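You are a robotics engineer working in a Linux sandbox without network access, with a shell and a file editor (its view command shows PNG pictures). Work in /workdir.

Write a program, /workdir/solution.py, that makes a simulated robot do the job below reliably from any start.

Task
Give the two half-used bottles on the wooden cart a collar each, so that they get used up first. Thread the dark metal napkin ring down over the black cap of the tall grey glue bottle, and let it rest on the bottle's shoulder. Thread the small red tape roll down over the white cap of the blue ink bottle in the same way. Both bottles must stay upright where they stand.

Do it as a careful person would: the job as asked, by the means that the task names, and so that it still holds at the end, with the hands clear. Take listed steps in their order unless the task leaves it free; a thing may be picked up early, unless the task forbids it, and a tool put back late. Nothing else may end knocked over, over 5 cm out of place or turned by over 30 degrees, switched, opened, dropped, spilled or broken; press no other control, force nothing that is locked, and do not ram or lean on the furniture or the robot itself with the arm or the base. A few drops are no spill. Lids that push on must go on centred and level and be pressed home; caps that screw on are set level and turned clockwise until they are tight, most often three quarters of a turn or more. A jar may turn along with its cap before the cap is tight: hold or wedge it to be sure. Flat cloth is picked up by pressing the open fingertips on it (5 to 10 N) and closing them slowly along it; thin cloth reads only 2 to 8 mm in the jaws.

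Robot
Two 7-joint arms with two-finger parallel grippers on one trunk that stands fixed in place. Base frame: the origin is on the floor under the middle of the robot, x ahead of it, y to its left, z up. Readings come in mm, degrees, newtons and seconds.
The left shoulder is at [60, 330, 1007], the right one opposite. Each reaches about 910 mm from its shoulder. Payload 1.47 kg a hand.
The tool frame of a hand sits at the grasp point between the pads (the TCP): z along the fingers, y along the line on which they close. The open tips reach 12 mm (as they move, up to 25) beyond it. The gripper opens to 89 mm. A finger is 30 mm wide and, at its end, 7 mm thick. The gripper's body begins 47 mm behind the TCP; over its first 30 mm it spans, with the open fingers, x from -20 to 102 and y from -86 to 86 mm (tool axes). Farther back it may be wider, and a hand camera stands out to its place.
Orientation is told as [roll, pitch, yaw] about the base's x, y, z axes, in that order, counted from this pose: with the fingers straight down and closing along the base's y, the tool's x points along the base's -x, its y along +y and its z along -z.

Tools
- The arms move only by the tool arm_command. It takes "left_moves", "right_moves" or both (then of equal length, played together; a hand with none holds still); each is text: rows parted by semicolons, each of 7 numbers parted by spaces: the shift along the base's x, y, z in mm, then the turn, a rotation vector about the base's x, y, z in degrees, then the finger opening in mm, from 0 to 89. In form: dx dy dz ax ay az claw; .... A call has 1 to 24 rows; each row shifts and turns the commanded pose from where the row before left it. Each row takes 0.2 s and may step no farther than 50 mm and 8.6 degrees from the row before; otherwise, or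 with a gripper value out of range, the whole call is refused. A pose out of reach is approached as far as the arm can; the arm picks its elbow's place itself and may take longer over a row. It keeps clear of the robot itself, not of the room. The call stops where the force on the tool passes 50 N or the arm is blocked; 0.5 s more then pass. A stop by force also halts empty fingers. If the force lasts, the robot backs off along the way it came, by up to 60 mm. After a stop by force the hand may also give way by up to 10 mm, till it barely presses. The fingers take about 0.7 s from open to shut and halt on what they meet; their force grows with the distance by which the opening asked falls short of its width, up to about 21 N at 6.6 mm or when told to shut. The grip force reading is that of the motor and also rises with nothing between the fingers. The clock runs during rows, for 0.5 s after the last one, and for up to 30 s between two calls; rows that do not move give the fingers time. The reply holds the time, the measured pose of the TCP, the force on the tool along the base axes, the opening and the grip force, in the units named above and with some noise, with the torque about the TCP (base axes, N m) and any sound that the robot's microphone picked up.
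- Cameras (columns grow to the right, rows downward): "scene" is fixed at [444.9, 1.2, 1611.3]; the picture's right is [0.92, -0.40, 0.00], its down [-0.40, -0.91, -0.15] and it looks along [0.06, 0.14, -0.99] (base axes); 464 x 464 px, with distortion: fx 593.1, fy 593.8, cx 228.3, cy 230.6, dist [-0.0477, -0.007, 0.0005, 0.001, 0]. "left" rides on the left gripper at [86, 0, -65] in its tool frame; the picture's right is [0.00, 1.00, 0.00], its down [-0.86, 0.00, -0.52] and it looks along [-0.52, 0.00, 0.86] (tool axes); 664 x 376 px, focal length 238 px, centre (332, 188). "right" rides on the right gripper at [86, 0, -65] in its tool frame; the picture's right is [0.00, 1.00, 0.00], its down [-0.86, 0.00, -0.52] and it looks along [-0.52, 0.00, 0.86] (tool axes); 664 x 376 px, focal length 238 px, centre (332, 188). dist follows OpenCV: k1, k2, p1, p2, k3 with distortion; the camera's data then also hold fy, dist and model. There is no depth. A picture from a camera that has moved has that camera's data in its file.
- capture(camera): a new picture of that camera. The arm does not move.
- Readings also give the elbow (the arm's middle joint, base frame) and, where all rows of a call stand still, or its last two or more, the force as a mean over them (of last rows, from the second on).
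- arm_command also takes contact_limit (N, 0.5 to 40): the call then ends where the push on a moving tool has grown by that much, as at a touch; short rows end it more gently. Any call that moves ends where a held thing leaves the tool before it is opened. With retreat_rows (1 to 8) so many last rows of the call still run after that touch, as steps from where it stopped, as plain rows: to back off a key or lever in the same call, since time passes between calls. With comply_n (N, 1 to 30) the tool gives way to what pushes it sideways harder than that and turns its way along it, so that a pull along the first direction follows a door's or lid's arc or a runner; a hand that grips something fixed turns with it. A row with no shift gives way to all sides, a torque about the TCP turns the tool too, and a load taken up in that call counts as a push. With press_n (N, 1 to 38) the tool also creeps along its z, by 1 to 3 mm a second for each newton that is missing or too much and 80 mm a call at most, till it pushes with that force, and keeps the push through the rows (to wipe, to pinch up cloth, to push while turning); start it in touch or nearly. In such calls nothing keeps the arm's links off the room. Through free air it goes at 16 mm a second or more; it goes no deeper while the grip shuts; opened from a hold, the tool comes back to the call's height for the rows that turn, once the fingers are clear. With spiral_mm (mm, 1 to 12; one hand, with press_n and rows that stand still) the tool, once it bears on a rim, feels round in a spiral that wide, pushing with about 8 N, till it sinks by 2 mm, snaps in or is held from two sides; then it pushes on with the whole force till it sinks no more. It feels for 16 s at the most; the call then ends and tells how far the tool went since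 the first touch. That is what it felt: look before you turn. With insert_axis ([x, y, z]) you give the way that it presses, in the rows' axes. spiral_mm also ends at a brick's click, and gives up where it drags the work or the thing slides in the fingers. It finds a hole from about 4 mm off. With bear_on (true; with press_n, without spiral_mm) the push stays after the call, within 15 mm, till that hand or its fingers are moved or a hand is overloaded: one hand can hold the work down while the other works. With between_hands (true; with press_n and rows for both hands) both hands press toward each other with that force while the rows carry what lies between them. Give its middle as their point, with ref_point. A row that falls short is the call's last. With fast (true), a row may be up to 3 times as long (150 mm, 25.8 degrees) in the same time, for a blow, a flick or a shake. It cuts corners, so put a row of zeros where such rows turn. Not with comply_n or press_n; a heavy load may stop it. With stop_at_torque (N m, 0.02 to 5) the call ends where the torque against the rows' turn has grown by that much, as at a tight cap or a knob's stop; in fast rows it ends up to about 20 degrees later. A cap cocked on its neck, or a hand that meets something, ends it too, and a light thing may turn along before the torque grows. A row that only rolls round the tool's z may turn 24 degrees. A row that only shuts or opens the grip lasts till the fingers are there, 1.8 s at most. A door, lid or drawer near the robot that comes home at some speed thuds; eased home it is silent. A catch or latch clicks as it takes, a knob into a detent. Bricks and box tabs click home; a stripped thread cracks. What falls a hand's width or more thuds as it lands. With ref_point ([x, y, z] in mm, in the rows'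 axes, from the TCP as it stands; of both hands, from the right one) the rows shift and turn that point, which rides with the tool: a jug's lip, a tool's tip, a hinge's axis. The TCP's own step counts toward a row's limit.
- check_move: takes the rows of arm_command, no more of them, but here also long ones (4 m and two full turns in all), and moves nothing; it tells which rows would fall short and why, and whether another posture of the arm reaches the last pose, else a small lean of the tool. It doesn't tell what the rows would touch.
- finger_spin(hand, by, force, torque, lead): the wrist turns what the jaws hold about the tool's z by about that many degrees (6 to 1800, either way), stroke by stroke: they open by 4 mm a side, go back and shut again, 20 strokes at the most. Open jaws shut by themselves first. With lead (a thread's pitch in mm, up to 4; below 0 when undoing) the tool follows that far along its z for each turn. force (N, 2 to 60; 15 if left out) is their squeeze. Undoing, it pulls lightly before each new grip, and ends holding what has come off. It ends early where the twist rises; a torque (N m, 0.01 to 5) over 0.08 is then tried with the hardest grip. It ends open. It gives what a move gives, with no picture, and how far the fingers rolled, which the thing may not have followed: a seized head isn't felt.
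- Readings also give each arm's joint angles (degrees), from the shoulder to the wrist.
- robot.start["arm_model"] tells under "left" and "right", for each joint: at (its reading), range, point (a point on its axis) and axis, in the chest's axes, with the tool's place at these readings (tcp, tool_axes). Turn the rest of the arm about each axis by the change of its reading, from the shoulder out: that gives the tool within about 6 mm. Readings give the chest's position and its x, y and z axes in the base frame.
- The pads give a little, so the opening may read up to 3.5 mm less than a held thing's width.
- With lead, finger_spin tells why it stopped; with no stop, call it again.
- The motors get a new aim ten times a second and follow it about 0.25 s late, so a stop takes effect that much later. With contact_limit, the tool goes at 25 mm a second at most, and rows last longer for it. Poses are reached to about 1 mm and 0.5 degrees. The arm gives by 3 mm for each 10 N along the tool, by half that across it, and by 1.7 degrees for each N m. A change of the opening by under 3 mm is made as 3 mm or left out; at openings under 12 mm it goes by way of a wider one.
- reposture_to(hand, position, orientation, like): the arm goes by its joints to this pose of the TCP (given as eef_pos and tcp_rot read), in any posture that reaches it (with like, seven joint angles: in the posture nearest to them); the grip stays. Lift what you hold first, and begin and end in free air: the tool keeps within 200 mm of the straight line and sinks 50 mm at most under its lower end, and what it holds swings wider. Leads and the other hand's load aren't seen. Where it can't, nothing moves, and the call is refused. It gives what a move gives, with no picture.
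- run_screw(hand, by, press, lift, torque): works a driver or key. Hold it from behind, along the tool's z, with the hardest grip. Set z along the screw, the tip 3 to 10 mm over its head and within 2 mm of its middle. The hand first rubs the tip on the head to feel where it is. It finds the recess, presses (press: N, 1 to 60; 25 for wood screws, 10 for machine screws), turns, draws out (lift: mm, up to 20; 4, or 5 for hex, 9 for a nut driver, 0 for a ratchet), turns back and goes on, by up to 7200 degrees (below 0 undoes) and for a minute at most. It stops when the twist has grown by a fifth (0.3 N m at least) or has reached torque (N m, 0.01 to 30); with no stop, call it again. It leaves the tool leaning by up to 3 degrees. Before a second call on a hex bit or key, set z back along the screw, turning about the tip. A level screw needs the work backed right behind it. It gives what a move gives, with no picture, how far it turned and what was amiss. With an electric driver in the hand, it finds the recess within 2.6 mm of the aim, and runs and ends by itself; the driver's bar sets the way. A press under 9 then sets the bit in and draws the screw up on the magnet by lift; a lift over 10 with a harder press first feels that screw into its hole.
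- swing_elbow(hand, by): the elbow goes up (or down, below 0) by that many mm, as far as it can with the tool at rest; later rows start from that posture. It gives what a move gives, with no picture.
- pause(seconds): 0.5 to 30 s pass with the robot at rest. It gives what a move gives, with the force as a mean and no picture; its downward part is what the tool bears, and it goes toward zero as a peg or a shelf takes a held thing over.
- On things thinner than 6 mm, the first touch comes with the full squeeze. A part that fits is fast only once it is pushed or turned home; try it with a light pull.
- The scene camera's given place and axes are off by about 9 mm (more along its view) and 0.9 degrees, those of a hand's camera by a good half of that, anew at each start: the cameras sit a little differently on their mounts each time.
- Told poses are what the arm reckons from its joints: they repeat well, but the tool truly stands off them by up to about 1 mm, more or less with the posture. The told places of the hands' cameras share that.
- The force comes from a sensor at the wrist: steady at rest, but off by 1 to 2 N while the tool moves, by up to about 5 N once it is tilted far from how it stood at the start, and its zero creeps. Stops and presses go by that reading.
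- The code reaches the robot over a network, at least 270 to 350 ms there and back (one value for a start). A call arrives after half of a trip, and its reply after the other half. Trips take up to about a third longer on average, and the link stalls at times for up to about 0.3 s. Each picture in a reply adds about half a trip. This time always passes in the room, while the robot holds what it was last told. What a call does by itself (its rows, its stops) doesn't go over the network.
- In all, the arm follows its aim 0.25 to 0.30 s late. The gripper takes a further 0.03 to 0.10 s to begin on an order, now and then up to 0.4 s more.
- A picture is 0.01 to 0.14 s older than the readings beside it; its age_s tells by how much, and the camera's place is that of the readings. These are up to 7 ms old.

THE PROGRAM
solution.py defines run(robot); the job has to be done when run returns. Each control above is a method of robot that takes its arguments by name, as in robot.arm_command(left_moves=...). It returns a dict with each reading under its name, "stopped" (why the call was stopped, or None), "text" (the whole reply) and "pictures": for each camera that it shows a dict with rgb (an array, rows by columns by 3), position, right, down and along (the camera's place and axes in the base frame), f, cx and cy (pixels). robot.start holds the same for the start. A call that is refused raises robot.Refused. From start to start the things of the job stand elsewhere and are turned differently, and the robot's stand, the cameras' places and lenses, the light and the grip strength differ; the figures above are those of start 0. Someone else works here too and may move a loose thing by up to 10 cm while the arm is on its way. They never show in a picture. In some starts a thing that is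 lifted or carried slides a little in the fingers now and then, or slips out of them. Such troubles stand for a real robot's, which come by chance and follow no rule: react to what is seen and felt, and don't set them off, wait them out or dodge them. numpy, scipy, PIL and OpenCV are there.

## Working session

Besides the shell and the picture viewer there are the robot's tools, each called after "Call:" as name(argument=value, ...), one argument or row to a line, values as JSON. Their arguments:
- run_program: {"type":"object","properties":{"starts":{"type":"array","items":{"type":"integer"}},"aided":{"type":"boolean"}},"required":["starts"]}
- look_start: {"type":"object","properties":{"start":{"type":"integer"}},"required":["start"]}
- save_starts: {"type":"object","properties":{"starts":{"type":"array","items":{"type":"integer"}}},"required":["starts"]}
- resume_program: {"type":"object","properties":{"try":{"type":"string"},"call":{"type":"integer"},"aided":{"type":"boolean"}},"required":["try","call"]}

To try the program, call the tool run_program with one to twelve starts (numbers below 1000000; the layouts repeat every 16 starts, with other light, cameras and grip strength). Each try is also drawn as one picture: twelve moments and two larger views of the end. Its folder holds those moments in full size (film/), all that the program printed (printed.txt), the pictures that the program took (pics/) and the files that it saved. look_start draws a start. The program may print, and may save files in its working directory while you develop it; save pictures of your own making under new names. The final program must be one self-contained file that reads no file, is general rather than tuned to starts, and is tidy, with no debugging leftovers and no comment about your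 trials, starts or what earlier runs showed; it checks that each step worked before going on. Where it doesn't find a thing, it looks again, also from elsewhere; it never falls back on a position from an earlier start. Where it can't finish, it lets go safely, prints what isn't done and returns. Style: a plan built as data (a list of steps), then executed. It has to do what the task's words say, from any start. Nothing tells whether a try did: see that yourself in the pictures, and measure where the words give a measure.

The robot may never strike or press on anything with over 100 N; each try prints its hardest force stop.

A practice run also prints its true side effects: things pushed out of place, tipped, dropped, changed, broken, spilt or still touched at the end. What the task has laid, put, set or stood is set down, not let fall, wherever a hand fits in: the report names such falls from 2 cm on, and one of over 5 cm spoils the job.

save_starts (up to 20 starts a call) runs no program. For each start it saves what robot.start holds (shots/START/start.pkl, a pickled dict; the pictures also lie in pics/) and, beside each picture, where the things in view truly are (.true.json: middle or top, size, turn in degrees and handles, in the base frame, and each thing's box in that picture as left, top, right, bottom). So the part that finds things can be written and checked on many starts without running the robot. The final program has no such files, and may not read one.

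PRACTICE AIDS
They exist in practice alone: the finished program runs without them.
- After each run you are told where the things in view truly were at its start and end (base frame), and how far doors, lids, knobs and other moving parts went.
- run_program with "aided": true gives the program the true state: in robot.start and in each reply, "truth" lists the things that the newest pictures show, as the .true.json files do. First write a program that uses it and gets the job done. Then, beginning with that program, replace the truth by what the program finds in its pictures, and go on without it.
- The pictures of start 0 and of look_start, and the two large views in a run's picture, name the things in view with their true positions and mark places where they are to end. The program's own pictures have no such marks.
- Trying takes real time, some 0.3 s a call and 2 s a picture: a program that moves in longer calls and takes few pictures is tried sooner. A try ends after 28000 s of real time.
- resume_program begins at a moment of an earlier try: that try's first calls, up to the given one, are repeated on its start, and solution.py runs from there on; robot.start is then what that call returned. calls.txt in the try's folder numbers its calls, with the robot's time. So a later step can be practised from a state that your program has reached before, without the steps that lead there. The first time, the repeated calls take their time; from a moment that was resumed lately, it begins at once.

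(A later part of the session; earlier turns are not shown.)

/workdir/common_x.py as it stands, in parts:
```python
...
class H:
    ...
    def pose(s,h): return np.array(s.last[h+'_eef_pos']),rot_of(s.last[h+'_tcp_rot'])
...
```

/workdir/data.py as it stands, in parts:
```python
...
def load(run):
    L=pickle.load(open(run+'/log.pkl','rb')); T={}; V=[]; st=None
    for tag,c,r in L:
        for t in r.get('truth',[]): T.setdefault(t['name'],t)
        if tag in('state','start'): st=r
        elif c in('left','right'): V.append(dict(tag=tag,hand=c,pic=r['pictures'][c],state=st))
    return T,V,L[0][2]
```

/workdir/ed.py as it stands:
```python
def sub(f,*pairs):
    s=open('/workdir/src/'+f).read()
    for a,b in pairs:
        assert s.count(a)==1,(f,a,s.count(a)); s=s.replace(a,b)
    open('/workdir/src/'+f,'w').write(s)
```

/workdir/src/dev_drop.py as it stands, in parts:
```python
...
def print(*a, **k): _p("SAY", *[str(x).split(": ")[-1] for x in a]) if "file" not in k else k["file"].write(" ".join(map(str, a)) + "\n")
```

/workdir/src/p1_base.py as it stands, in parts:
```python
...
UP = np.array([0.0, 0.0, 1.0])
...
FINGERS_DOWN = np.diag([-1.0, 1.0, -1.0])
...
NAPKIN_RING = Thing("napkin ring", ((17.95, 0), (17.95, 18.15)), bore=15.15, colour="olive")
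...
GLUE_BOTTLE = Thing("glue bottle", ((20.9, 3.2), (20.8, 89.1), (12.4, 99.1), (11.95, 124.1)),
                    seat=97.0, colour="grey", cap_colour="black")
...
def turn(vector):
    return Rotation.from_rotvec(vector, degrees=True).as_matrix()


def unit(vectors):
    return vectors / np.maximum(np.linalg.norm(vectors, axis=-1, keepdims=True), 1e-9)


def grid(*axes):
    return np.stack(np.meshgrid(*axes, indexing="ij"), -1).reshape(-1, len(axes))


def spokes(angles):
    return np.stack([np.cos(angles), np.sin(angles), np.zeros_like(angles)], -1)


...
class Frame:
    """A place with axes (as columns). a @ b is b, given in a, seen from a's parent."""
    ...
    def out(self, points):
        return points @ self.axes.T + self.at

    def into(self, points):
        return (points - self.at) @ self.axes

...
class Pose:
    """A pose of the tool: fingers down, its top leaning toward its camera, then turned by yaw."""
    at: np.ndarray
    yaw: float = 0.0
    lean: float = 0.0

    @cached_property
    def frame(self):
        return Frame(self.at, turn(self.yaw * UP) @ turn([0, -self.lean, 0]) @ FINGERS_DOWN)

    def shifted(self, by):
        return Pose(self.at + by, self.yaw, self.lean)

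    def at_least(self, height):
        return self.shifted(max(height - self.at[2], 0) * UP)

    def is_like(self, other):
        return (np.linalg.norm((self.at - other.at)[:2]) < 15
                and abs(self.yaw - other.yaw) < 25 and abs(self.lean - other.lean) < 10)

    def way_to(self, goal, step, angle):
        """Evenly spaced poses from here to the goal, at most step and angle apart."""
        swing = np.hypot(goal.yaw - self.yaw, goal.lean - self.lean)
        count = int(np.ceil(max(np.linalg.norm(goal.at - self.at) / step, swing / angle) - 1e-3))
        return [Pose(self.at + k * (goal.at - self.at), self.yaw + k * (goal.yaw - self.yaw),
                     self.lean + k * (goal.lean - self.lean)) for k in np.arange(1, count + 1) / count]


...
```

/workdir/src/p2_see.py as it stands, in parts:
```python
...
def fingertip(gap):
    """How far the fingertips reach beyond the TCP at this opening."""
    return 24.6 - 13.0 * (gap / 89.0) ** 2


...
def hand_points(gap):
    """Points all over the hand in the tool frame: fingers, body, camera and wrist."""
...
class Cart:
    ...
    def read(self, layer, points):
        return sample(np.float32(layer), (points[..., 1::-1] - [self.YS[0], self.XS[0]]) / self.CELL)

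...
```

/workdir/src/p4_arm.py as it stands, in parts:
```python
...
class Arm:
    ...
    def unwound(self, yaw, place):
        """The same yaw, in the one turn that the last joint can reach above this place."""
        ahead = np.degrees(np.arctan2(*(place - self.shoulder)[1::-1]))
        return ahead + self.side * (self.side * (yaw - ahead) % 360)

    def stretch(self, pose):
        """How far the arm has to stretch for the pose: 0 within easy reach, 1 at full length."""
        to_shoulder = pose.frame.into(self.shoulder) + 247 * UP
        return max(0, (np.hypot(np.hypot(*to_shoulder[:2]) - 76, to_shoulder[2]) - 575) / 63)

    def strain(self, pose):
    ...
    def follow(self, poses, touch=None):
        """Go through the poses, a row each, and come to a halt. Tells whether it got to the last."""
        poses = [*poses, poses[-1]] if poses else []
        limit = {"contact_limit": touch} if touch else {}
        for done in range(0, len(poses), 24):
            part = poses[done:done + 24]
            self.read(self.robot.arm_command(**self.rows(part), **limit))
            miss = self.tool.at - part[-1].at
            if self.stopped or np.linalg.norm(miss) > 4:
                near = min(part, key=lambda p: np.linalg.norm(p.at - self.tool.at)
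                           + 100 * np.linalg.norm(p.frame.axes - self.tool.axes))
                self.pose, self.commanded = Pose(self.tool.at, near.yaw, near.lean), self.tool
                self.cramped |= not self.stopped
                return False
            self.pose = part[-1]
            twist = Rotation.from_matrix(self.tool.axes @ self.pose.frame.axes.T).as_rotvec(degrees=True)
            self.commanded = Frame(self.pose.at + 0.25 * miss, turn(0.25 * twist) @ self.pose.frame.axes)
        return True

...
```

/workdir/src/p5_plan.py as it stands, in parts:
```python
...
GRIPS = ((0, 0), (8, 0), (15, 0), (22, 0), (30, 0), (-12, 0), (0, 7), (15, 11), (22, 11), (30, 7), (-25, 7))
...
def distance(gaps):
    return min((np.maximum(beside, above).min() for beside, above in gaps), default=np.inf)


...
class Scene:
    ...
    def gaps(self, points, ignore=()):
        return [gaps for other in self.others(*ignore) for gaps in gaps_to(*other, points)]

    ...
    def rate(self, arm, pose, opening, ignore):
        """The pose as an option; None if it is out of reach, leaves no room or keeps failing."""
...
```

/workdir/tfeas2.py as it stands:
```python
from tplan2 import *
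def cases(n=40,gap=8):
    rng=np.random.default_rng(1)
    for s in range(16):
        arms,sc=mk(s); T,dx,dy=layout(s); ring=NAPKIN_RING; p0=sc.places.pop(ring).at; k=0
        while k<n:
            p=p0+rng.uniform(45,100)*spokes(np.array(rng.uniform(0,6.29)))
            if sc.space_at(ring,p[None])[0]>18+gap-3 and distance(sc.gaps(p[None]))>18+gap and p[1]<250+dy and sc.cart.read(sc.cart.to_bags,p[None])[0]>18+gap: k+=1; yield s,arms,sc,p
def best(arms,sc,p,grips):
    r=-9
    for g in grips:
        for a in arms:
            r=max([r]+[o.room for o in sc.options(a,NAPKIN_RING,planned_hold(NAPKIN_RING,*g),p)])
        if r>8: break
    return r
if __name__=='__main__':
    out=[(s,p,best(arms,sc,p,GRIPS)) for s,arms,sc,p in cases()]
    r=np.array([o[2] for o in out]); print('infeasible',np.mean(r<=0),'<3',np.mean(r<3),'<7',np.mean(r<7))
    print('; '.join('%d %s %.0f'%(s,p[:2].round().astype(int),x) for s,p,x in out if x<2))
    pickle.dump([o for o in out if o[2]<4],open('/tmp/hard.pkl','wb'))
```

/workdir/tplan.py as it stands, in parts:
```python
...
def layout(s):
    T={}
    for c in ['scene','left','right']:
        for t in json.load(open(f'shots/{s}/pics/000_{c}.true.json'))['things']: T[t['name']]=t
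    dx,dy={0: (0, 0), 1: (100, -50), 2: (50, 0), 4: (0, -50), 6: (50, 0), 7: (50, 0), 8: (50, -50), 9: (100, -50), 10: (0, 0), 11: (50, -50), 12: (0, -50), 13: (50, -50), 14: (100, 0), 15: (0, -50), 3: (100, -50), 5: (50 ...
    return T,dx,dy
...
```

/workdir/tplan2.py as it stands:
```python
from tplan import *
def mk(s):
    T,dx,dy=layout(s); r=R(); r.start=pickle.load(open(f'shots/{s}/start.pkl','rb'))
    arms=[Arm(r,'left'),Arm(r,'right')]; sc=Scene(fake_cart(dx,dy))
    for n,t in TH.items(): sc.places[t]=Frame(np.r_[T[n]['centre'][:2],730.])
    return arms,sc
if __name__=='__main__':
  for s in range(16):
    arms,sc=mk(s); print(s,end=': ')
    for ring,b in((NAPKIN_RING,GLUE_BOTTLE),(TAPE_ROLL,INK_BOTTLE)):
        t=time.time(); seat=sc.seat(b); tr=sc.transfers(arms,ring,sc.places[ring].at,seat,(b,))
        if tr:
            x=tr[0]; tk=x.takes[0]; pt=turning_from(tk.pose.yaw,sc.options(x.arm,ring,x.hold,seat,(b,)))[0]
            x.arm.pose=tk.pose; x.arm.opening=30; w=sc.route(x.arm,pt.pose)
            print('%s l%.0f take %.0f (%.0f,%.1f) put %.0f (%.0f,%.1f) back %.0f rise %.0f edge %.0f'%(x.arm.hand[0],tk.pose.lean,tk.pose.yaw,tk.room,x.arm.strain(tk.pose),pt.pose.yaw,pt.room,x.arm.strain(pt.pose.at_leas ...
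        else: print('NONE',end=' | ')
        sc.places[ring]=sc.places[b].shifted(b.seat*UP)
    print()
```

View /workdir/runs/014_start1118/film.png

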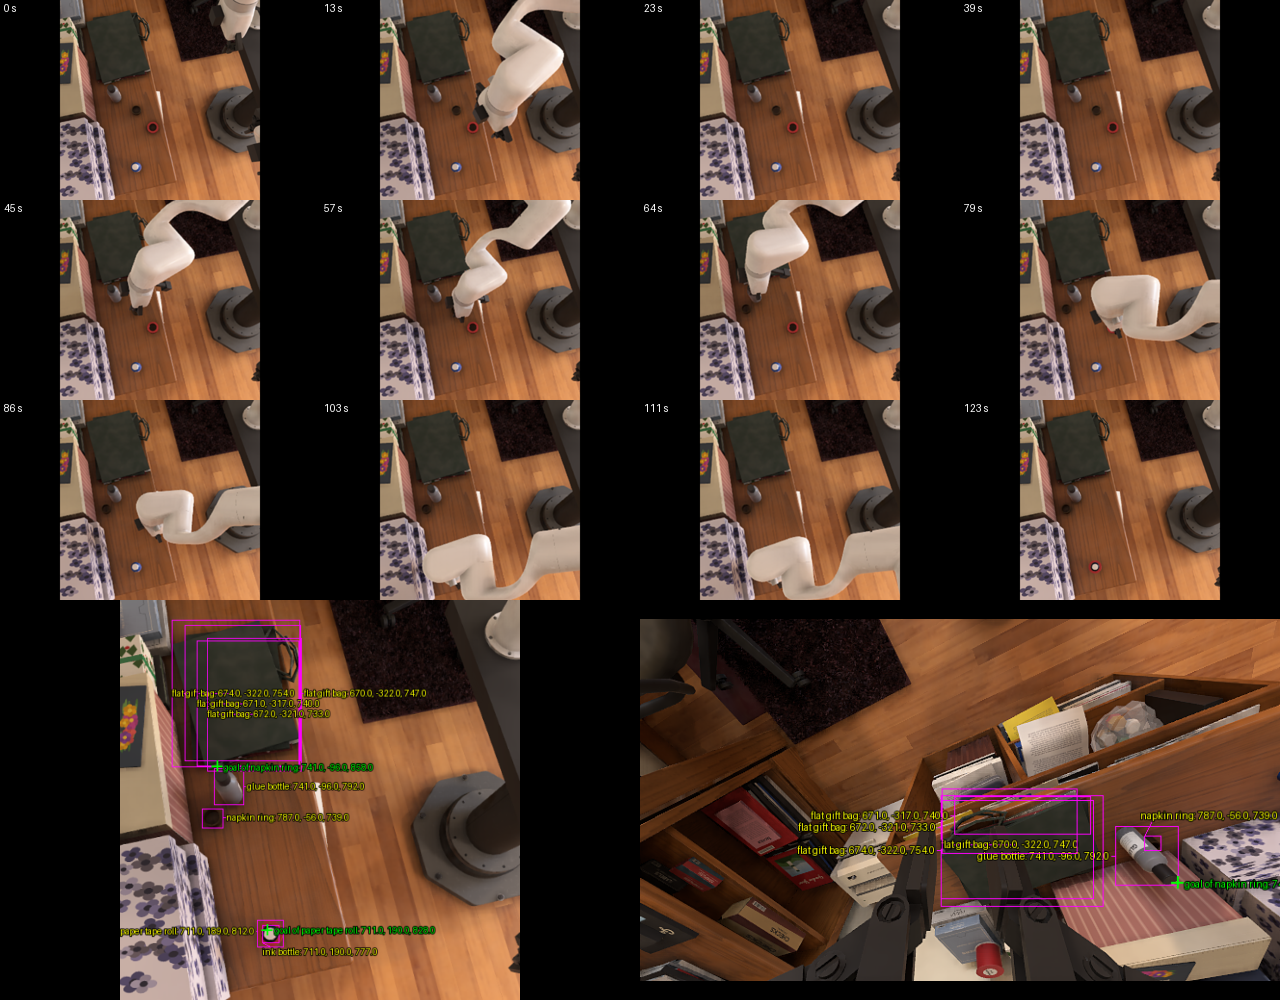

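View /workdir/runs/014_start1119/film.png

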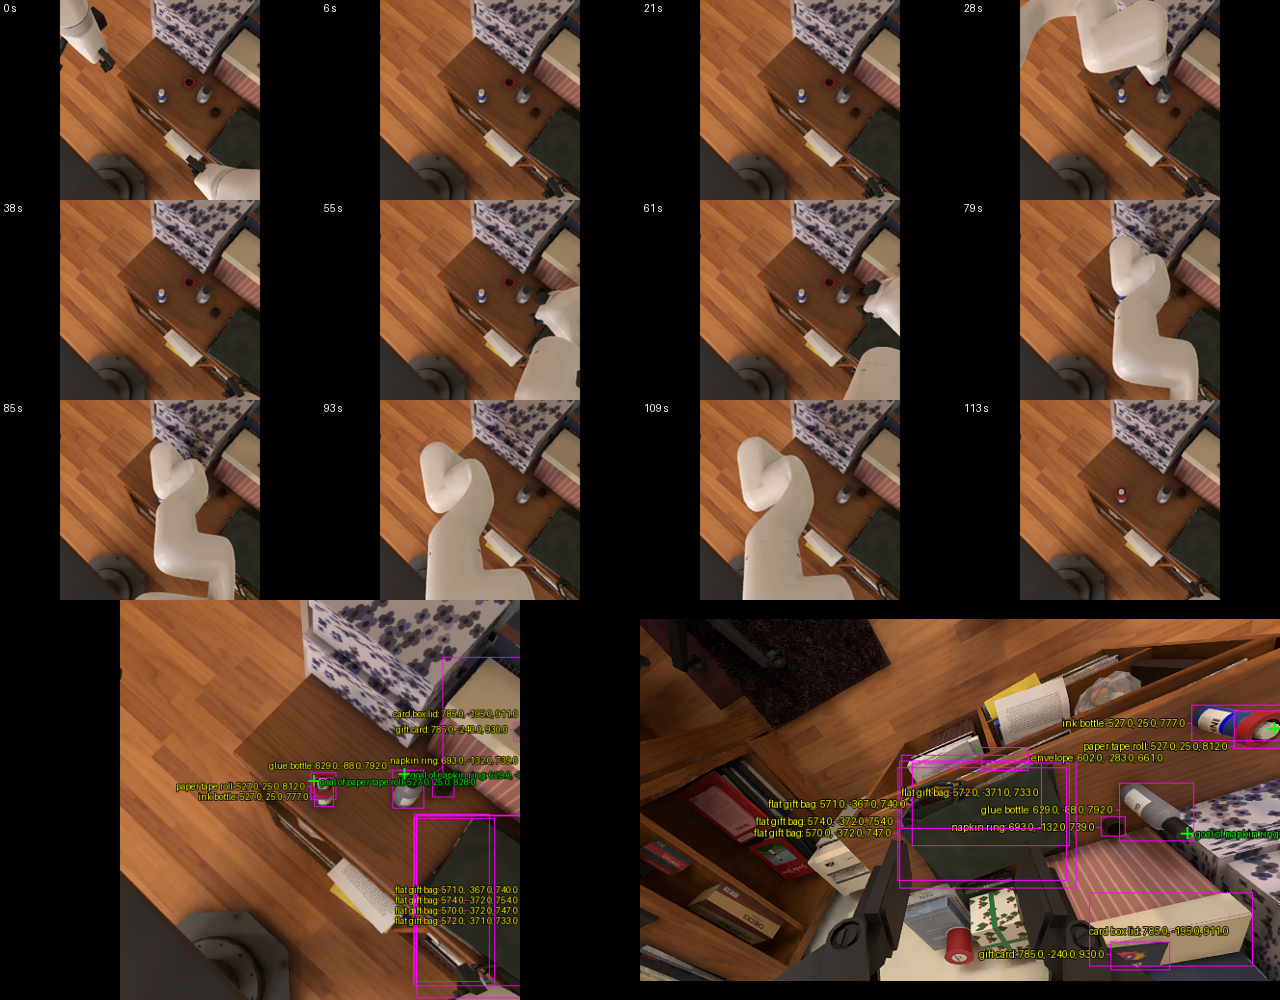

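```bash
cd /workdir && cat tplan.py | head -40; cat t5.py; head -60 runs/014_start1119/trace.txt | cut -c1-220
```

```text
import sys,time,json,pickle,glob
exec(''.join(open('src/'+f).read() for f in('p1_base.py','p2_see.py','p3_find.py','p4_arm.py','p5_plan.py')))
TH=dict(zip(['napkin ring','glue bottle','paper tape roll','ink bottle'],[NAPKIN_RING,GLUE_BOTTLE,TAPE_ROLL,INK_BOTTLE]))
class R: pass
CB=[t for t in json.load(open('shots/0/pics/000_scene.true.json'))['things'] if t['name']=='card box'][0]['centre']
def fake_cart(dx,dy):
    c=Cart.__new__(Cart); c.cells=grid(c.XS,c.YS,[730.]); c.back=np.where(c.YS>8+dy,706.5,732.5)+dx
    c.to_boxes=c.signed_distance(c.XS[:,None]>=c.back-3); c.to_bags=c.signed_distance((c.YS[None]<-163+dy)&(c.XS[:,None]>480+dx)); return c
def layout(s):
    T={}
    for c in ['scene','left','right']:
        for t in json.load(open(f'shots/{s}/pics/000_{c}.true.json'))['things']: T[t['name']]=t
    dx,dy={0: (0, 0), 1: (100, -50), 2: (50, 0), 4: (0, -50), 6: (50, 0), 7: (50, 0), 8: (50, -50), 9: (100, -50), 10: (0, 0), 11: (50, -50), 12: (0, -50), 13: (50, -50), 14: (100, 0), 15: (0, -50), 3: (100, -50), 5: (50, -100)}[s]
    return T,dx,dy
if __name__=='__main__':
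  for s in range(16):
    T,dx,dy=layout(s); r=R(); r.start=pickle.load(open(f'shots/{s}/start.pkl','rb'))
    arms=[Arm(r,'left'),Arm(r,'right')]; sc=Scene(fake_cart(dx,dy))
    for n,t in TH.items(): sc.places[t]=Frame(np.r_[T[n]['centre'][:2],730.])
    print(s,dx,dy,end=': ')
    for ring,b in((NAPKIN_RING,GLUE_BOTTLE),(TAPE_ROLL,INK_BOTTLE)):
        t=time.time(); tr=sc.transfers(arms,ring,sc.places[ring].at,sc.places[b].at+b.seat*UP,(b,))
        if tr:
            x=tr[0]; print('%s lean %.0f take %.0f (%.0f,%.1f) put %.0f (%.0f,%.1f) %.1fs'%(x.arm.hand,x.takes[0].pose.lean,x.takes[0].pose.yaw,x.takes[0].room,x.arm.strain(x.takes[0].pose),x.puts[0].pose.yaw,x.puts[0].room,x.arm.strain(x.puts[0].pose.at_least(920)),time.time()-t),end=' | ')
        else: print('NONE',end=' | ')
        sc.places[ring]=sc.places[b].shifted(b.seat*UP)
    print()
from tplan2 import *
hard=pickle.load(open('/tmp/hard.pkl','rb'))
for s,p,r in hard:
    arms,sc=mk(s); ring=NAPKIN_RING; del sc.places[ring]; res=[]
    for op in (50,45):
      b=[]
      for lean in (-38,-30,-22,-12,-5,0,4,8,15,22,30,38):
        for back in (0,7,12):
            h=planned_hold(ring,lean,back)
            for a in arms:
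                for yaw in range(0,360,5):
                    o=sc.rate(a,pose_for(h,p,a.unwound(yaw,p)),op,())
                    if o: b.append((round(o.room-.3*back,1),a.hand[0],lean,back,round(o.pose.yaw)))
      res.append(max(b,default=None))
    print(s,p[:2].round(),'%.1f'%r,str(res).replace('np.float64','').replace('np.float32',''))
reset_posture
 #1 l 1.6 [379.3, 330.2, 1049.8] [0.0, 0.1, 24.8] gap 88.9 F [0.1, 0.1, -0.1] M [-0.02, 0.02, 0.01]  
reset_posture
 #2 r 3.9 [379.6, -329.9, 1049.7] [0.1, -0.1, -25.2] gap 88.9 F [0.0, 0.2, 0.4] M [-0.03, -0.01, 0.0]  
 #3 r 5.6 [379.5, -329.7, 1050.0] [0.1, -0.1, -25.2] gap 88.9 F [0.0, 0.1, 0.4] M [-0.03, -0.01, 0.0]  
 #4 r 8.6 [559.9, -79.6, 1004.7] [0.1, 0.1, 0.3] gap 88.9 F [0.1, -0.1, 0.1] M [0.0, 0.0, 0.0]  
 #6 r 11.2 [579.3, 90.2, 1004.6] [0.0, -9.7, 15.0] gap 88.9 F [-0.1, 0.2, 0.1] M [-0.03, 0.0, -0.02]  
 #8 r 15.5 [590.4, 54.9, 1005.8] [-0.2, 0.1, -74.8] gap 88.9 F [0.0, 0.0, 0.0] M [-0.01, 0.0, -0.01]  
  look 3 glue[629.37 -88.37 730.56] ink [527.87  24.95 729.78] tape[644.05 -13.28 730.19] napk[ 617.73 -159.46  729.86]
  look 3 glue[629.04 -87.64 730.99] ink [527.79  24.9  730.29] tape[643.85 -13.43 730.38] napk[ 617.56 -159.36  730.21]
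  look 3 glue[628.49 -87.75 731.35] ink [526.92  24.49 730.31] tape[643.06 -13.91 730.31] napk[ 617.49 -159.46  729.91]
 #10 r 21.2 [379.5, -330.4, 1050.6] [-0.1, 0.0, -24.8] gap 88.9 F [0.1, 0.2, 0.1] M [-0.02, 0.02, 0.0]  
 #11 l 22.9 [380.0, 329.8, 1049.9] [-0.1, 0.0, 24.9] gap 88.9 F [-0.4, 0.6, -0.2] M [-0.08, -0.08, 0.0]  
 #12 l 25.7 [560.9, 138.9, 1004.9] [0.1, -0.3, 0.4] gap 88.9 F [-0.2, -0.1, 0.0] M [0.01, -0.04, 0.0]  
 #14 l 28.4 [580.2, -30.6, 1005.3] [0.0, -10.0, -14.6] gap 88.9 F [-0.5, 0.2, 0.0] M [-0.02, -0.08, -0.01]  
 #16 l 32.5 [590.7, 4.8, 1005.1] [-0.1, -0.2, 74.8] gap 88.9 F [-0.5, 0.3, 0.0] M [-0.03, -0.07, 0.0]  
  look 6 glue[627.26 -85.41 730.94] ink [526.73  25.47 730.21] tape[642.27 -12.41 730.01] napk[ 616.35 -157.69  729.53]
  look 6 glue[627.95 -87.44 730.79] ink [526.74  24.71 729.89] tape[642.42 -12.88 730.29] napk[ 616.59 -158.53  729.62]
  look 6 glue[627.96 -87.69 730.26] ink [525.8   24.88 730.17] tape[641.74 -12.82 730.32] napk?[ 616.59 -158.53  729.62]
pick_up napkin ring 
 #18 l 37.7 [380.1, 330.1, 1050.0] [0.2, -0.2, 25.2] gap 88.9 F [-0.5, 0.5, -0.1] M [-0.08, -0.08, 0.0]  
  option right yaw -260 lean 15 room 19 strain 0.2
 #20 r 40.0 [380.4, -329.9, 1050.3] [-0.1, 0.0, -24.9] gap 50.0 F [0.1, 0.2, 0.2] M [-0.04, 0.01, 0.0]  
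 #21 r 45.7 [548.6, -210.2, 945.1] [0.0, -10.5, 169.2] gap 50.0 F [-0.3, -0.2, 0.6] M [0.03, -0.06, 0.0]  
 #22 r 48.8 [618.2, -160.1, 900.6] [-0.1, -15.0, 100.2] gap 50.0 F [0.0, 0.4, 0.1] M [-0.07, -0.01, 0.01]  
  look 7 glue[629.27 -89.58 731.46] ink [527.28  24.12 730.63] tape?[641.74 -12.82 730.32] napk[ 617.22 -158.92  730.86]
 #24 r 54.8 [618.1, -160.3, 793.9] [-0.1, -15.1, 100.2] gap 50.0 F [-0.2, 0.2, 0.3] M [-0.06, -0.03, -0.01]  
  look 8 glue?[629.27 -89.58 731.46] ink ?[527.28  24.12 730.63] tape?[641.74 -12.82 730.32] napk[ 692.95 -131.23  730.52]
SAY Setback things no longer stand as they did
recover
 #26 r 58.9 [619.0, -160.6, 900.6] [-0.2, -15.0, 100.2] gap 50.0 F [-0.3, 0.1, 0.2] M [-0.05, -0.05, -0.02]  
SAY Impasse no hand can take the napkin ring to the glue bottle
recover
pick_up tape roll 
  option right yaw -40 lean 22 room 12 strain 0.0
 #28 r 63.2 [618.8, -160.5, 900.4] [-0.1, -15.0, 100.2] gap 56.7 F [-0.3, 0.1, 0.2] M [-0.04, -0.05, -0.02]  
 #29 r 69.0 [540.5, -56.9, 900.1] [-0.1, -19.7, -108.3] gap 56.7 F [0.0, -0.5, -0.3] M [0.04, -0.02, 0.02]  
 #30 r 72.7 [640.3, -10.7, 899.6] [-0.2, -21.9, -39.9] gap 56.7 F [0.1, 0.2, 0.2] M [-0.02, 0.05, -0.02]  
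  look 9 glue[628.96 -86.98 731.01] ink ?[527.28  24.12 730.63] tape[643.19 -13.22 731.31] napk[ 692.21 -132.01  729.74]
 #32 r 78.7 [641.8, -10.8, 793.8] [-0.1, -22.0, -40.0] gap 56.7 F [0.1, 0.0, 0.1] M [0.0, 0.04, -0.01]  
  look 10 glue?[628.96 -86.98 731.01] ink ?[527.28  24.12 730.63] tape[643.55 -13.09 731.4 ] napk?[ 692.21 -132.01  729.74]
 #34 r 82.6 [642.0, -10.6, 759.0] [-0.1, -22.0, -40.0] gap 56.7 F [-0.1, 0.0, 0.4] M [0.01, 0.02, -0.01]  
  look 11 glue?[628.96 -86.98 731.01] ink ?[527.28  24.12 730.63] tape[643.64 -13.34 730.96] napk?[ 692.21 -132.01  729.74]
 #36 r 85.5 [642.0, -10.6, 759.3] [-0.1, -22.0, -40.0] gap 43.8 F [-0.1, 0.1, 0.8] M [0.0, 0.02, -0.02]  
  look 12 glue?[628.96 -86.98 731.01] ink ?[527.28  24.12 730.63] napk?[ 692.21 -132.01  729.74] hold [ 7.87 -0.02 27.02] lean 22.1 sup 0.94 foot [644.12 -12.46 731.3 ]
 #38 r 88.0 [641.4, -10.8, 772.9] [-0.1, -22.0, -40.0] gap 43.8 F [-0.2, 0.0, -0.1] M [0.0, 0.01, -0.02]  
  look 13 glue?[628.96 -86.98 731.01] ink ?[527.28  24.12 730.63] napk?[ 692.21 -132.01  729.74] hold [ 7.82  0.04 27.07] lean 22.0 sup 0.91 foot [643.61 -12.67 744.87]
  option right yaw -40 lean 22 room 109 strain 0.0
 #41 r 93.1 [524.3, 26.6, 876.6] [-0.1, -22.0, -40.0] gap 43.8 F [-0.1, 0.1, -0.1] M [-0.02, 0.01, -0.02]  
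  look 14 glue[628.37 -87.38 731.  ] ink [527.7   24.99 731.44] napk?[ 692.21 -132.01  729.74] hold [ 7.64  0.08 27.28] lean 22.0 sup 0.99 foot [526.72  24.61 848.45]
 #43 r 95.7 [525.1, 27.1, 862.0] [-0.1, -22.0, -39.9] gap 43.8 F [-0.1, 0.2, -0.1] M [-0.03, 0.0, -0.02]  
  look 15 glue[628.77 -87.65 730.44] ink [527.77  24.62 730.83] napk?[ 692.21 -132.01  729.74] hold [ 7.6   0.1  27.31] lean 22.0 sup 0.97 foot [527.58  25.1  833.83]
 #45 r 100.8 [525.5, 27.2, 833.4] [-0.1, -22.0, -39.9] gap 43.8 F [0.0, 0.0, 0.5] M [0.0, 0.01, 0.0] stopped in row 17 (right hand): the force on the tool changed by as much as was asked; the commanded pose now lies on t
  creep touched True foot [527.98  25.2  805.23]
release
 #46 r 102.7 [525.5, 27.1, 833.4] [-0.1, -22.0, -39.9] gap 56.7 F [0.0, -0.1, 0.1] M [0.02, 0.03, -0.01]  
 #47 r 105.6 [525.0, 26.7, 878.7] [0.4, -22.0, -40.1] gap 56.7 F [0.1, -0.1, 0.1] M [0.02, 0.03, -0.02]  
look_around 
  look 16 glue[628.94 -87.85 730.67] ink [527.66  24.88 731.54] tape[527.42  25.29 805.82] napk?[ 692.21 -132.01  729.74]
SAY Impasse no hand can take the napkin ring to the glue bottle
```

```bash
cd /workdir && cat > thook.py <<'EOF'
from tplan2 import *
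from tfeas2 import best
def cases(n=30):
    rng=np.random.default_rng(2)
    for s in range(16):
        arms,sc=mk(s); T,dx,dy=layout(s); ring=NAPKIN_RING; p0=sc.places.pop(ring).at; k=0; g=sc.places[GLUE_BOTTLE].at
        while k<n:
            p=g+rng.uniform(39,130)*spokes(np.array(rng.uniform(0,6.29)))
            if rng.random()<.15: p[0]=np.interp(p[1],sc.cart.YS,sc.cart.back)-18.2
            if sc.cart.read(sc.cart.to_boxes,p[None])[0]>14.5 and distance(sc.gaps(p[None]))>18 and p[1]<250+dy and p[0]>463+dx+10 and sc.cart.read(sc.cart.to_bags,p[None])[0]>18: k+=1; yield s,arms,sc,p
class P3:
    def __init__(s,at,yaw,lean,cant):
        s.at,s.yaw,s.lean,s.cant=at,yaw,lean,cant
        s.frame=Frame(at,turn(yaw*UP)@turn([0,-lean,0])@turn([cant,0,0])@FINGERS_DOWN)
    def at_least(s,h): return P3(s.at+max(h-s.at[2],0)*UP,s.yaw,s.lean,s.cant)
TIP=grid(np.linspace(-15,15,31),np.linspace(-7,7,15),[24.6])
def hook(p,yaw,lean,cant,d=6):
    f=P3(np.zeros(3),yaw,lean,cant).frame; t=f.out(TIP); low=t[:,2].min(); inn=t[t[:,2]<low+d]
    c=(inn.min(0)+inn.max(0))/2; c[2]=low+d
    return P3(p+18.15*UP-c,yaw,lean,cant)
def besthook(arms,sc,p,tilts):
    b=(-9,)
    for lean,cant in tilts:
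        for a in arms:
            for yaw in range(0,360,10):
                o=sc.rate(a,hook(p,a.unwound(yaw,p),lean,cant),0,())
                if o and o.room>b[0]: b=(round(float(o.room),1),a.hand[0],round(o.pose.yaw),lean,cant)
    return b
if __name__=='__main__':
    hard=[];n=0
    for s,arms,sc,p in cases():
        n+=1; r=best(arms,sc,p,GRIPS)
        if r<3:
            a=besthook(arms,sc,p,[(l,0) for l in (20,28,36,-20,-30,-40)])
            b=besthook(arms,sc,p,[(l,c) for l in (20,32,-20,-35) for c in(-35,-18,18,35)])
            hard.append((s,p,r,a,b)); print(s,p[:2].round(),'%.1f'%r,a,b,flush=True)
    print(n,len(hard),'grip<=0',sum(h[2]<=0 for h in hard),'hook<3',sum(h[3][0]<3 for h in hard),'cant<3',sum(max(h[3][0],h[4][0])<3 for h in hard))
    pickle.dump(hard,open('/tmp/hard2.pkl','wb'))
EOF
time python thook.py 2>&1 | tail -90
```

```text
1 [744.  59.] -9.0 (6.9, 'r', -100, -40, 0) (11.0, 'r', -230, 20, -35)
1 [702.  49.] -9.0 (1.8, 'r', -100, -40, 0) (7.1, 'r', -140, -35, -35)
1 [772.  99.] -9.0 (5.1, 'l', 320, 36, 0) (12.5, 'l', 80, -35, -35)
2 [761. -98.] 0.1 (-9,) (5.2, 'r', -90, -35, 35)
2 [732. -35.] -9.0 (-9,) (3.5, 'r', -100, 32, 35)
2 [ 751. -105.] -9.0 (-9,) (7.3, 'r', -90, -35, 35)
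2 [ 726. -104.] 2.2 (12.7, 'r', -120, -40, 0) (15.2, 'r', -260, 20, -18)
3 [757.  26.] -9.0 (0.7, 'r', -110, -40, 0) (-9,)
3 [776.  18.] -9.0 (-9,) (8.4, 'r', -260, 32, -35)
3 [762.  60.] -9.0 (-9,) (-9,)
3 [785.  57.] -9.0 (-9,) (-9,)
3 [778. 100.] -9.0 (1.4, 'l', 320, 36, 0) (12.6, 'l', 260, 20, 35)
3 [755.  23.] -9.0 (2.9, 'r', -110, -40, 0) (-9,)
3 [772.  23.] -9.0 (-9,) (6.7, 'r', -250, 32, -35)
4 [688. 125.] 2.8 (-9,) (7.5, 'l', 90, 32, -35)
4 [688. 152.] 0.2 (-9,) (7.5, 'l', 90, 32, -35)
4 [688. 197.] -9.0 (-9,) (7.5, 'l', 270, 32, 35)
5 [738. 112.] -9.0 (-9,) (8.5, 'l', 270, 32, 35)
5 [736. 119.] -9.0 (-9,) (11.2, 'l', 270, 32, 35)
5 [738.  11.] -9.0 (-9,) (8.5, 'r', -270, 32, -35)
5 [738. 115.] -9.0 (-9,) (8.5, 'l', 270, 32, 35)
5 [734.  92.] -9.0 (-9,) (-9,)
5 [738. 121.] -9.0 (-9,) (8.5, 'l', 270, 32, 35)
5 [738.  52.] -9.0 (-9,) (-9,)
5 [738.  23.] -9.0 (-9,) (8.5, 'r', -270, 32, -35)
6 [648.  -4.] -9.0 (3.7, 'r', -70, -40, 0) (6.5, 'r', -130, -35, -35)
7 [690.  55.] -9.0 (5.9, 'r', -110, -40, 0) (6.3, 'r', -310, 32, 18)
7 [712. 112.] -9.0 (1.7, 'l', 110, -40, 0) (13.5, 'l', 250, 32, 35)
7 [708. 112.] -9.0 (3.6, 'l', 110, -40, 0) (12.0, 'l', 250, 32, 35)
7 [715.  79.] -9.0 (-9,) (-9,)
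7 [738.  99.] -9.0 (-9,) (-9,)
7 [738. 149.] -9.0 (-9,) (8.5, 'l', 90, -35, -35)
7 [730.   8.] 1.8 (4.7, 'l', 10, 36, 0) (11.1, 'l', 80, 20, -35)
7 [719.  25.] 1.3 (9.1, 'l', 30, 36, 0) (16.4, 'l', 90, 20, -35)
8 [573.  71.] 1.4 (2.7, 'l', 120, -40, 0) (10.0, 'l', 140, -35, 35)
10 [688. 161.] -9.0 (-9,) (7.5, 'l', 90, 32, -35)
10 [501.  81.] 2.1 (13.6, 'r', -180, -40, 0) (18.7, 'r', -50, 32, 35)
10 [504.  73.] 2.1 (7.8, 'l', 180, -40, 0) (16.9, 'r', -240, -35, -35)
10 [517.  72.] 0.3 (-9,) (11.2, 'l', 50, 32, -35)
11 [717. 123.] -9.0 (-9,) (2.8, 'r', -240, 20, -35)
11 [738. 138.] -9.0 (-9,) (-9,)
11 [698. 103.] -9.0 (7.6, 'r', -100, -40, 0) (12.2, 'r', -250, 20, -18)
11 [682. 173.] 1.8 (6.8, 'l', 110, -40, 0) (12.5, 'l', 330, 32, -35)
11 [691. 159.] -9.0 (7.3, 'l', 90, -40, 0) (5.8, 'l', 340, 32, -35)
11 [738. 174.] -9.0 (-9,) (3.4, 'l', 260, 32, 35)
11 [738. 194.] -9.0 (-9,) (8.5, 'l', 90, -35, -35)
11 [734. 190.] -9.0 (1.2, 'l', 330, 36, 0) (10.0, 'l', 270, 32, 35)
11 [738. 144.] -9.0 (-9,) (-9,)
11 [738. 179.] -9.0 (-9,) (4.5, 'l', 260, 20, 35)
12 [ 714. -174.] 2.9 (-9,) (8.5, 'r', -270, -35, -35)
12 [714. -57.] -9.0 (-9,) (1.2, 'r', -240, -35, -35)
12 [714. -68.] -9.0 (-9,) (5.6, 'r', -90, -20, 35)
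13 [ 705. -139.] -9.0 (3.4, 'r', -260, -30, 0) (9.9, 'r', -110, 32, 18)
13 [ 716. -179.] -9.0 (4.6, 'r', -90, -40, 0) (3.9, 'r', -230, 20, -35)
13 [ 737. -123.] 1.1 (10.4, 'r', -40, 36, 0) (9.8, 'r', -270, -20, -18)
13 [ 743. -194.] -9.0 (1.1, 'r', -120, -40, 0) (3.5, 'r', -90, -35, 18)
13 [ 700. -147.] -9.0 (7.0, 'l', 100, -40, 0) (5.1, 'l', 130, -35, 18)
13 [ 711. -157.] -9.0 (-9,) (3.2, 'r', -110, 32, 18)
13 [ 753. -134.] 0.6 (2.8, 'r', -30, 36, 0) (5.8, 'r', -340, 32, -35)
13 [ 612. -191.] 0.5 (9.4, 'l', 0, 20, 0) (11.3, 'r', -140, -35, 35)
13 [ 602. -188.] 2.0 (12.5, 'l', 0, 20, 0) (18.4, 'l', 0, 20, -35)
14 [814. -76.] -9.0 (-9,) (-9,)
14 [ 802. -141.] -9.0 (-9,) (3.9, 'r', -260, 20, -35)
14 [788. -65.] -9.0 (-9,) (7.1, 'l', 260, 32, 35)
14 [ 814. -129.] -9.0 (-9,) (1.4, 'r', -260, 20, -35)
14 [791. -73.] -9.0 (-9,) (0.8, 'l', 250, 20, 35)
14 [ 814. -106.] -9.0 (-9,) (-9,)
14 [814. -53.] -9.0 (-9,) (-9,)
14 [ 814. -136.] -9.0 (-9,) (3.7, 'r', -260, 20, -35)
14 [ 791. -138.] -9.0 (2.5, 'r', -120, -40, 0) (6.6, 'r', -100, -35, 18)
14 [ 777. -114.] -9.0 (1.7, 'r', -100, -40, 0) (-9,)
14 [754. -48.] 1.3 (11.7, 'r', -220, -40, 0) (18.4, 'l', 10, 32, -35)
14 [ 795. -118.] -9.0 (-9,) (3.1, 'r', -250, 20, -35)
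14 [ 754. -142.] 0.7 (5.8, 'r', -290, 20, 0) (6.8, 'r', -290, 20, -18)
15 [607. -35.] 2.5 (8.2, 'l', 250, 20, 0) (12.3, 'r', -30, 32, 35)
15 [ 714. -130.] -9.0 (-9,) (5.9, 'r', -90, -35, 35)
15 [702. -58.] -9.0 (-9,) (-9,)
15 [714. -98.] -9.0 (-9,) (-9,)
15 [ 714. -191.] -9.0 (-9,) (7.6, 'r', -90, -20, 35)
15 [688.  36.] 2.8 (-9,) (7.5, 'l', 270, 32, 35)
15 [687. -71.] -9.0 (-9,) (-9,)
15 [712. -99.] -9.0 (-9,) (-9,)
15 [ 714. -127.] -9.0 (-9,) (3.9, 'r', -260, 20, -35)
15 [714. -68.] -9.0 (-9,) (-9,)
15 [683.  23.] 2.7 (1.2, 'r', -30, 36, 0) (12.4, 'l', 270, 32, 35)
15 [ 698. -124.] -9.0 (-9,) (6.2, 'r', -20, 20, 35)
15 [ 714. -127.] -9.0 (-9,) (3.9, 'r', -260, 20, -35)
15 [667. -73.] -9.0 (-9,) (-9,)
15 [660. -52.] -9.0 (6.0, 'l', 120, -40, 0) (5.1, 'r', -90, 32, 18)
480 100 grip<=0 77 hook<3 73 cant<3 29
real	1m12.114s
user	1m10.339s
sys	0m0.312s
```

```bash
cd /workdir && rm -rf src_v2 && cp -r src src_v2 && cat > /tmp/e1.py <<'EOF'
import sys; sys.path.insert(0,'/workdir')
from ed import sub
sub('p1_base.py',
('''    """A pose of the tool: fingers down, its top leaning toward its camera, then turned by yaw."""
    at: np.ndarray
    yaw: float = 0.0
    lean: float = 0.0

    @cached_property
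    def frame(self):
        return Frame(self.at, turn(self.yaw * UP) @ turn([0, -self.lean, 0]) @ FINGERS_DOWN)

    def shifted(self, by):
        return Pose(self.at + by, self.yaw, self.lean)
''','''    """A pose of the tool: fingers down, canted sideways, its top leaning toward its camera, then turned by yaw."""
    at: np.ndarray
    yaw: float = 0.0
    lean: float = 0.0
    cant: float = 0.0

    @property
    def angles(self):
        return np.array([self.yaw, self.lean, self.cant], float)

    @cached_property
    def frame(self):
        swing = Rotation.from_euler("ZYX", self.angles * [1, -1, 1], degrees=True)
        return Frame(self.at, swing.as_matrix() @ FINGERS_DOWN)

    def shifted(self, by):
        return replace(self, at=self.at + by)
'''),
('''        return (np.linalg.norm((self.at - other.at)[:2]) < 15
                and abs(self.yaw - other.yaw) < 25 and abs(self.lean - other.lean) < 10)
''','''        return np.linalg.norm((self.at - other.at)[:2]) < 15 and all(abs(self.angles - other.angles) < [25, 10, 10])
'''),
('''        swing = np.hypot(goal.yaw - self.yaw, goal.lean - self.lean)
        count = int(np.ceil(max(np.linalg.norm(goal.at - self.at) / step, swing / angle) - 1e-3))
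        return [Pose(self.at + k * (goal.at - self.at), self.yaw + k * (goal.yaw - self.yaw),
                     self.lean + k * (goal.lean - self.lean)) for k in np.arange(1, count + 1) / count]
''','''        shift, change = goal.at - self.at, goal.angles - self.angles
        swing = np.hypot(abs(change[0]) + abs(change[2]), change[1])
        count = int(np.ceil(max(np.linalg.norm(shift) / step, swing / angle) - 1e-3))
        return [Pose(self.at + k * shift, *(self.angles + k * change)) for k in np.arange(1, count + 1) / count]
'''))
sub('p4_arm.py',
('Pose(self.tool.at, near.yaw, near.lean), self.tool','replace(near, at=self.tool.at), self.tool'),
('''    def stretch(self, pose):
        """How far the arm has to stretch for the pose: 0 within easy reach, 1 at full length."""
        to_shoulder = pose.frame.into(self.shoulder) + 247 * UP
        return max(0, (np.hypot(np.hypot(*to_shoulder[:2]) - 76, to_shoulder[2]) - 575) / 63)
''','''    def wrist(self, pose):
        """Where the forearm ends for the pose."""
        return pose.frame.out(76 * unit(pose.frame.into(self.shoulder) * [1, 1, 0]) - 247 * UP)

    def stretch(self, pose):
        """How far the arm has to stretch for the pose: 0 within easy reach, 1 at full length."""
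        return max(0, (np.linalg.norm(self.wrist(pose) - self.shoulder) - 575) / 63)
'''))
EOF
python /tmp/e1.py && python - <<'EOF'
import pickle,json
s=pickle.load(open('/workdir/shots/0/start.pkl','rb'))
print(json.dumps(s['arm_model']['right'])[:1800])
T={}
for c in ['scene','left','right']:
    for t in json.load(open(f'/workdir/shots/0/pics/000_{c}.true.json'))['things']: T[t['name']+str(t.get('centre'))]=t
for t in T.values(): print(t['name'],t.get('centre'),t.get('size'),t.get('turn'))
EOF
```

```text
{"at": [35.38, -6.68, -6.39, 117.87, -0.77, 68.8, -150.65], "range": [[-175.0, 175.0], [-116.0, 118.0], [-175.0, 175.0], [-3.0, 181.0], [-175.0, 175.0], [-95.0, 178.0], [-175.0, 175.0]], "point": [[60.0, -330.0, 0.0], [60.0, -330.0, 0.0], [32.2, -349.7, 291.0], [77.8, -324.5, 297.1], [381.2, -155.3, 245.3], [381.2, -155.3, 245.3], [447.4, -118.1, 148.3]], "axis": [[0.0, 0.0, 1.0], [-0.5791, 0.8153, 0.0], [-0.0949, -0.0674, 0.9932], [-0.4853, 0.8742, 0.013], [0.8127, 0.4565, -0.362], [-0.4896, 0.8719, 0.0005], [-0.0006, 0.0002, -1.0]], "slides": [false, false, false, false, false, false, false], "tcp": [447.3, -118.1, -1.5], "tool_axes": [[-1.0, 0.0006, 0.0006], [0.0006, 1.0, 0.0002], [-0.0006, 0.0002, -1.0]]}
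napkin ring [533.0, 117.0, 739.0] [36.0, 34.0, 18.0] None
glue bottle [611.0, 37.0, 792.0] [42.0, 40.0, 125.0] None
paper tape roll [598.0, 129.0, 737.0] [44.0, 44.0, 15.0] None
ink bottle [674.0, 132.0, 777.0] [34.0, 32.0, 95.0] None
card box lid [785.0, -145.0, 911.0] [280.0, 110.0, 35.0] None
gift card [785.0, -190.0, 930.0] [150.0, 80.0, 3.0] None
flat gift bag [574.0, -322.0, 754.0] [300.0, 247.0, 8.0] None
flat gift bag [570.0, -322.0, 747.0] [300.0, 247.0, 8.0] None
flat gift bag [571.0, -317.0, 740.0] [300.0, 247.0, 8.0] None
flat gift bag [572.0, -321.0, 733.0] [300.0, 247.0, 8.0] None
card box [785.0, -145.0, 828.0] [272.0, 102.0, 196.0] None
envelope [602.0, -233.0, 661.0] [225.0, 100.0, 3.0] None
magazine [601.0, -227.0, 653.0] [200.0, 265.0, 6.0] None
booklet [607.0, -232.0, 647.0] [216.0, 279.0, 5.0] None
booklet [613.0, 66.0, 653.0] [216.0, 279.0, 4.0] None
cart pull out tray [690.0, -180.0, 635.0] None None
```

```bash
cd /workdir && cat > thook2.py <<'EOF'
from tplan2 import *
hard=pickle.load(open('/tmp/hard2.pkl','rb'))
hard+= [(14,np.array([787,-56,730.]),0),(15,np.array([693,-132,730.]),0)]
TIPS=grid(np.arange(-15,15.1),np.arange(-7,7.1),fingertip(0)-np.arange(12))
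def hook(lean,cant,d=6.5):
    t=Pose(np.zeros(3),0,lean,cant).frame.out(TIPS); level=t[:,2].min()+d
    c,r=cv2.minEnclosingCircle(np.float32(t[t[:,2]<level,:2]))
    return np.array([*c,level]),r
tilts=[]
for lean in(-50,-42,-34,-26,-18,18,24,30,36):
    for cant in(-46,-38,-30,-20,-10,0,10,20,30,38,46):
        f=Pose(np.zeros(3),0,lean,cant).frame; tilt=np.degrees(np.arccos(-f.axes[2,2])); c,r=hook(lean,cant)
        hp=hand_points(0); low=f.out(hp[hp[:,2]<-40])[:,2].min()-c[2]+18
        if tilt<53 and r<12.5 and low>10:
            tilts.append((lean,cant))
            if cant>=0: print(lean,cant,'tilt %.0f r %.1f low %.0f'%(tilt,r,low),end='; ')
print()
M=np.full((len(hard),len(tilts)),-9.)
for i,h in enumerate(hard):
    s,p=h[:2]; arms,sc=mk(s); del sc.places[NAPKIN_RING]
    for j,(lean,cant) in enumerate(tilts):
        c=hook(lean,cant)[0]
        for a in arms:
            for yaw in range(0,360,10):
                yaw=a.unwound(yaw,p); pose=Pose(p+18.15*UP-turn(yaw*UP)@c,yaw,lean,cant)
                o=sc.rate(a,pose,0,())
                if o and o.room>M[i,j] and distance(sc.gaps(a.wrist(pose)[None]))>85: M[i,j]=o.room
pickle.dump((hard,tilts,M),open('/tmp/M.pkl','wb'))
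print('all: >0',np.mean(M.max(1)>0),'>3',np.mean(M.max(1)>3), M[-2:].max(1))
half=[t for t in tilts if t[1]>=0]; H={t:np.maximum(M[:,tilts.index(t)],M[:,tilts.index((t[0],-t[1]))]) for t in half}
cur=np.full(len(hard),-9.)
for k in range(8):
    t=max(half,key=lambda t:np.clip(np.maximum(cur,H[t]),-2,7).sum()); cur=np.maximum(cur,H[t]); print(t,np.mean(cur>0),np.mean(cur>3),cur[-2:])
EOF
time python thook2.py
```

```text
-50 0 tilt 50 r 9.5 low 47; -50 10 tilt 51 r 9.1 low 41; -50 20 tilt 53 r 9.0 low 34; -42 0 tilt 42 r 9.2 low 55; -42 10 tilt 43 r 8.9 low 49; -42 20 tilt 46 r 8.9 low 41; -42 30 tilt 50 r 9.2 low 31; -34 0 tilt 34 r 9.6 low 63; -34 10 tilt 35 r 9.3 low 56; -34 20 tilt 39 r 9.2 low 47; -34 30 tilt 44 r 9.5 low 36; -34 38 tilt 49 r 8.8 low 27; -26 0 tilt 26 r 10.5 low 70; -26 10 tilt 28 r 10.1 low 62; -26 20 tilt 32 r 10.1 low 52; -26 30 tilt 39 r 10.2 low 41; -26 38 tilt 45 r 9.5 low 31; -26 46 tilt 51 r 9.4 low 21; -18 30 tilt 35 r 12.5 low 45; -18 38 tilt 41 r 12.1 low 34; -18 46 tilt 49 r 11.9 low 24; 18 30 tilt 35 r 12.5 low 41; 18 38 tilt 41 r 12.1 low 34; 18 46 tilt 49 r 11.9 low 24; 24 0 tilt 24 r 10.8 low 43; 24 10 tilt 26 r 10.5 low 40; 24 20 tilt 31 r 10.4 low 36; 24 30 tilt 38 r 10.5 low 29; 24 38 tilt 44 r 9.8 low 23; 24 46 tilt 51 r 9.6 low 16; 30 0 tilt 30 r 9.9 low 30; 30 10 tilt 31 r 9.9 low 28; 30 20 tilt 36 r 9.4 low 24; 30 30 tilt 41 r 9.6 low 18; 30 38 tilt 47 r 9.1 low 11; 36 0 tilt 36 r 9.8 low 18; 36 10 tilt 37 r 9.3 low 15; 36 20 tilt 41 r 9.2 low 11; 
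all: >0 0.8627450980392157 >3 0.7941176470588235 [11.64061032 12.35181747]
(18, 38) 0.7450980392156863 0.5686274509803921 [7.56703413 7.11680123]
(-50, 20) 0.8137254901960784 0.6666666666666666 [ 7.97648944 11.06478366]
(18, 46) 0.8235294117647058 0.7058823529411765 [11.15625    11.06478366]
(-18, 46) 0.8431372549019608 0.7352941176470589 [11.15625    11.06478366]
(-50, 10) 0.8529411764705882 0.7352941176470589 [11.15625    11.06478366]
(-42, 30) 0.8529411764705882 0.7450980392156863 [11.15625    11.06478366]
(30, 38) 0.8627450980392157 0.7450980392156863 [11.15625    11.06478366]
(18, 30) 0.8627450980392157 0.7647058823529411 [11.15625    11.06478366]
real	1m43.781s
user	1m41.140s
sys	0m0.283s
```

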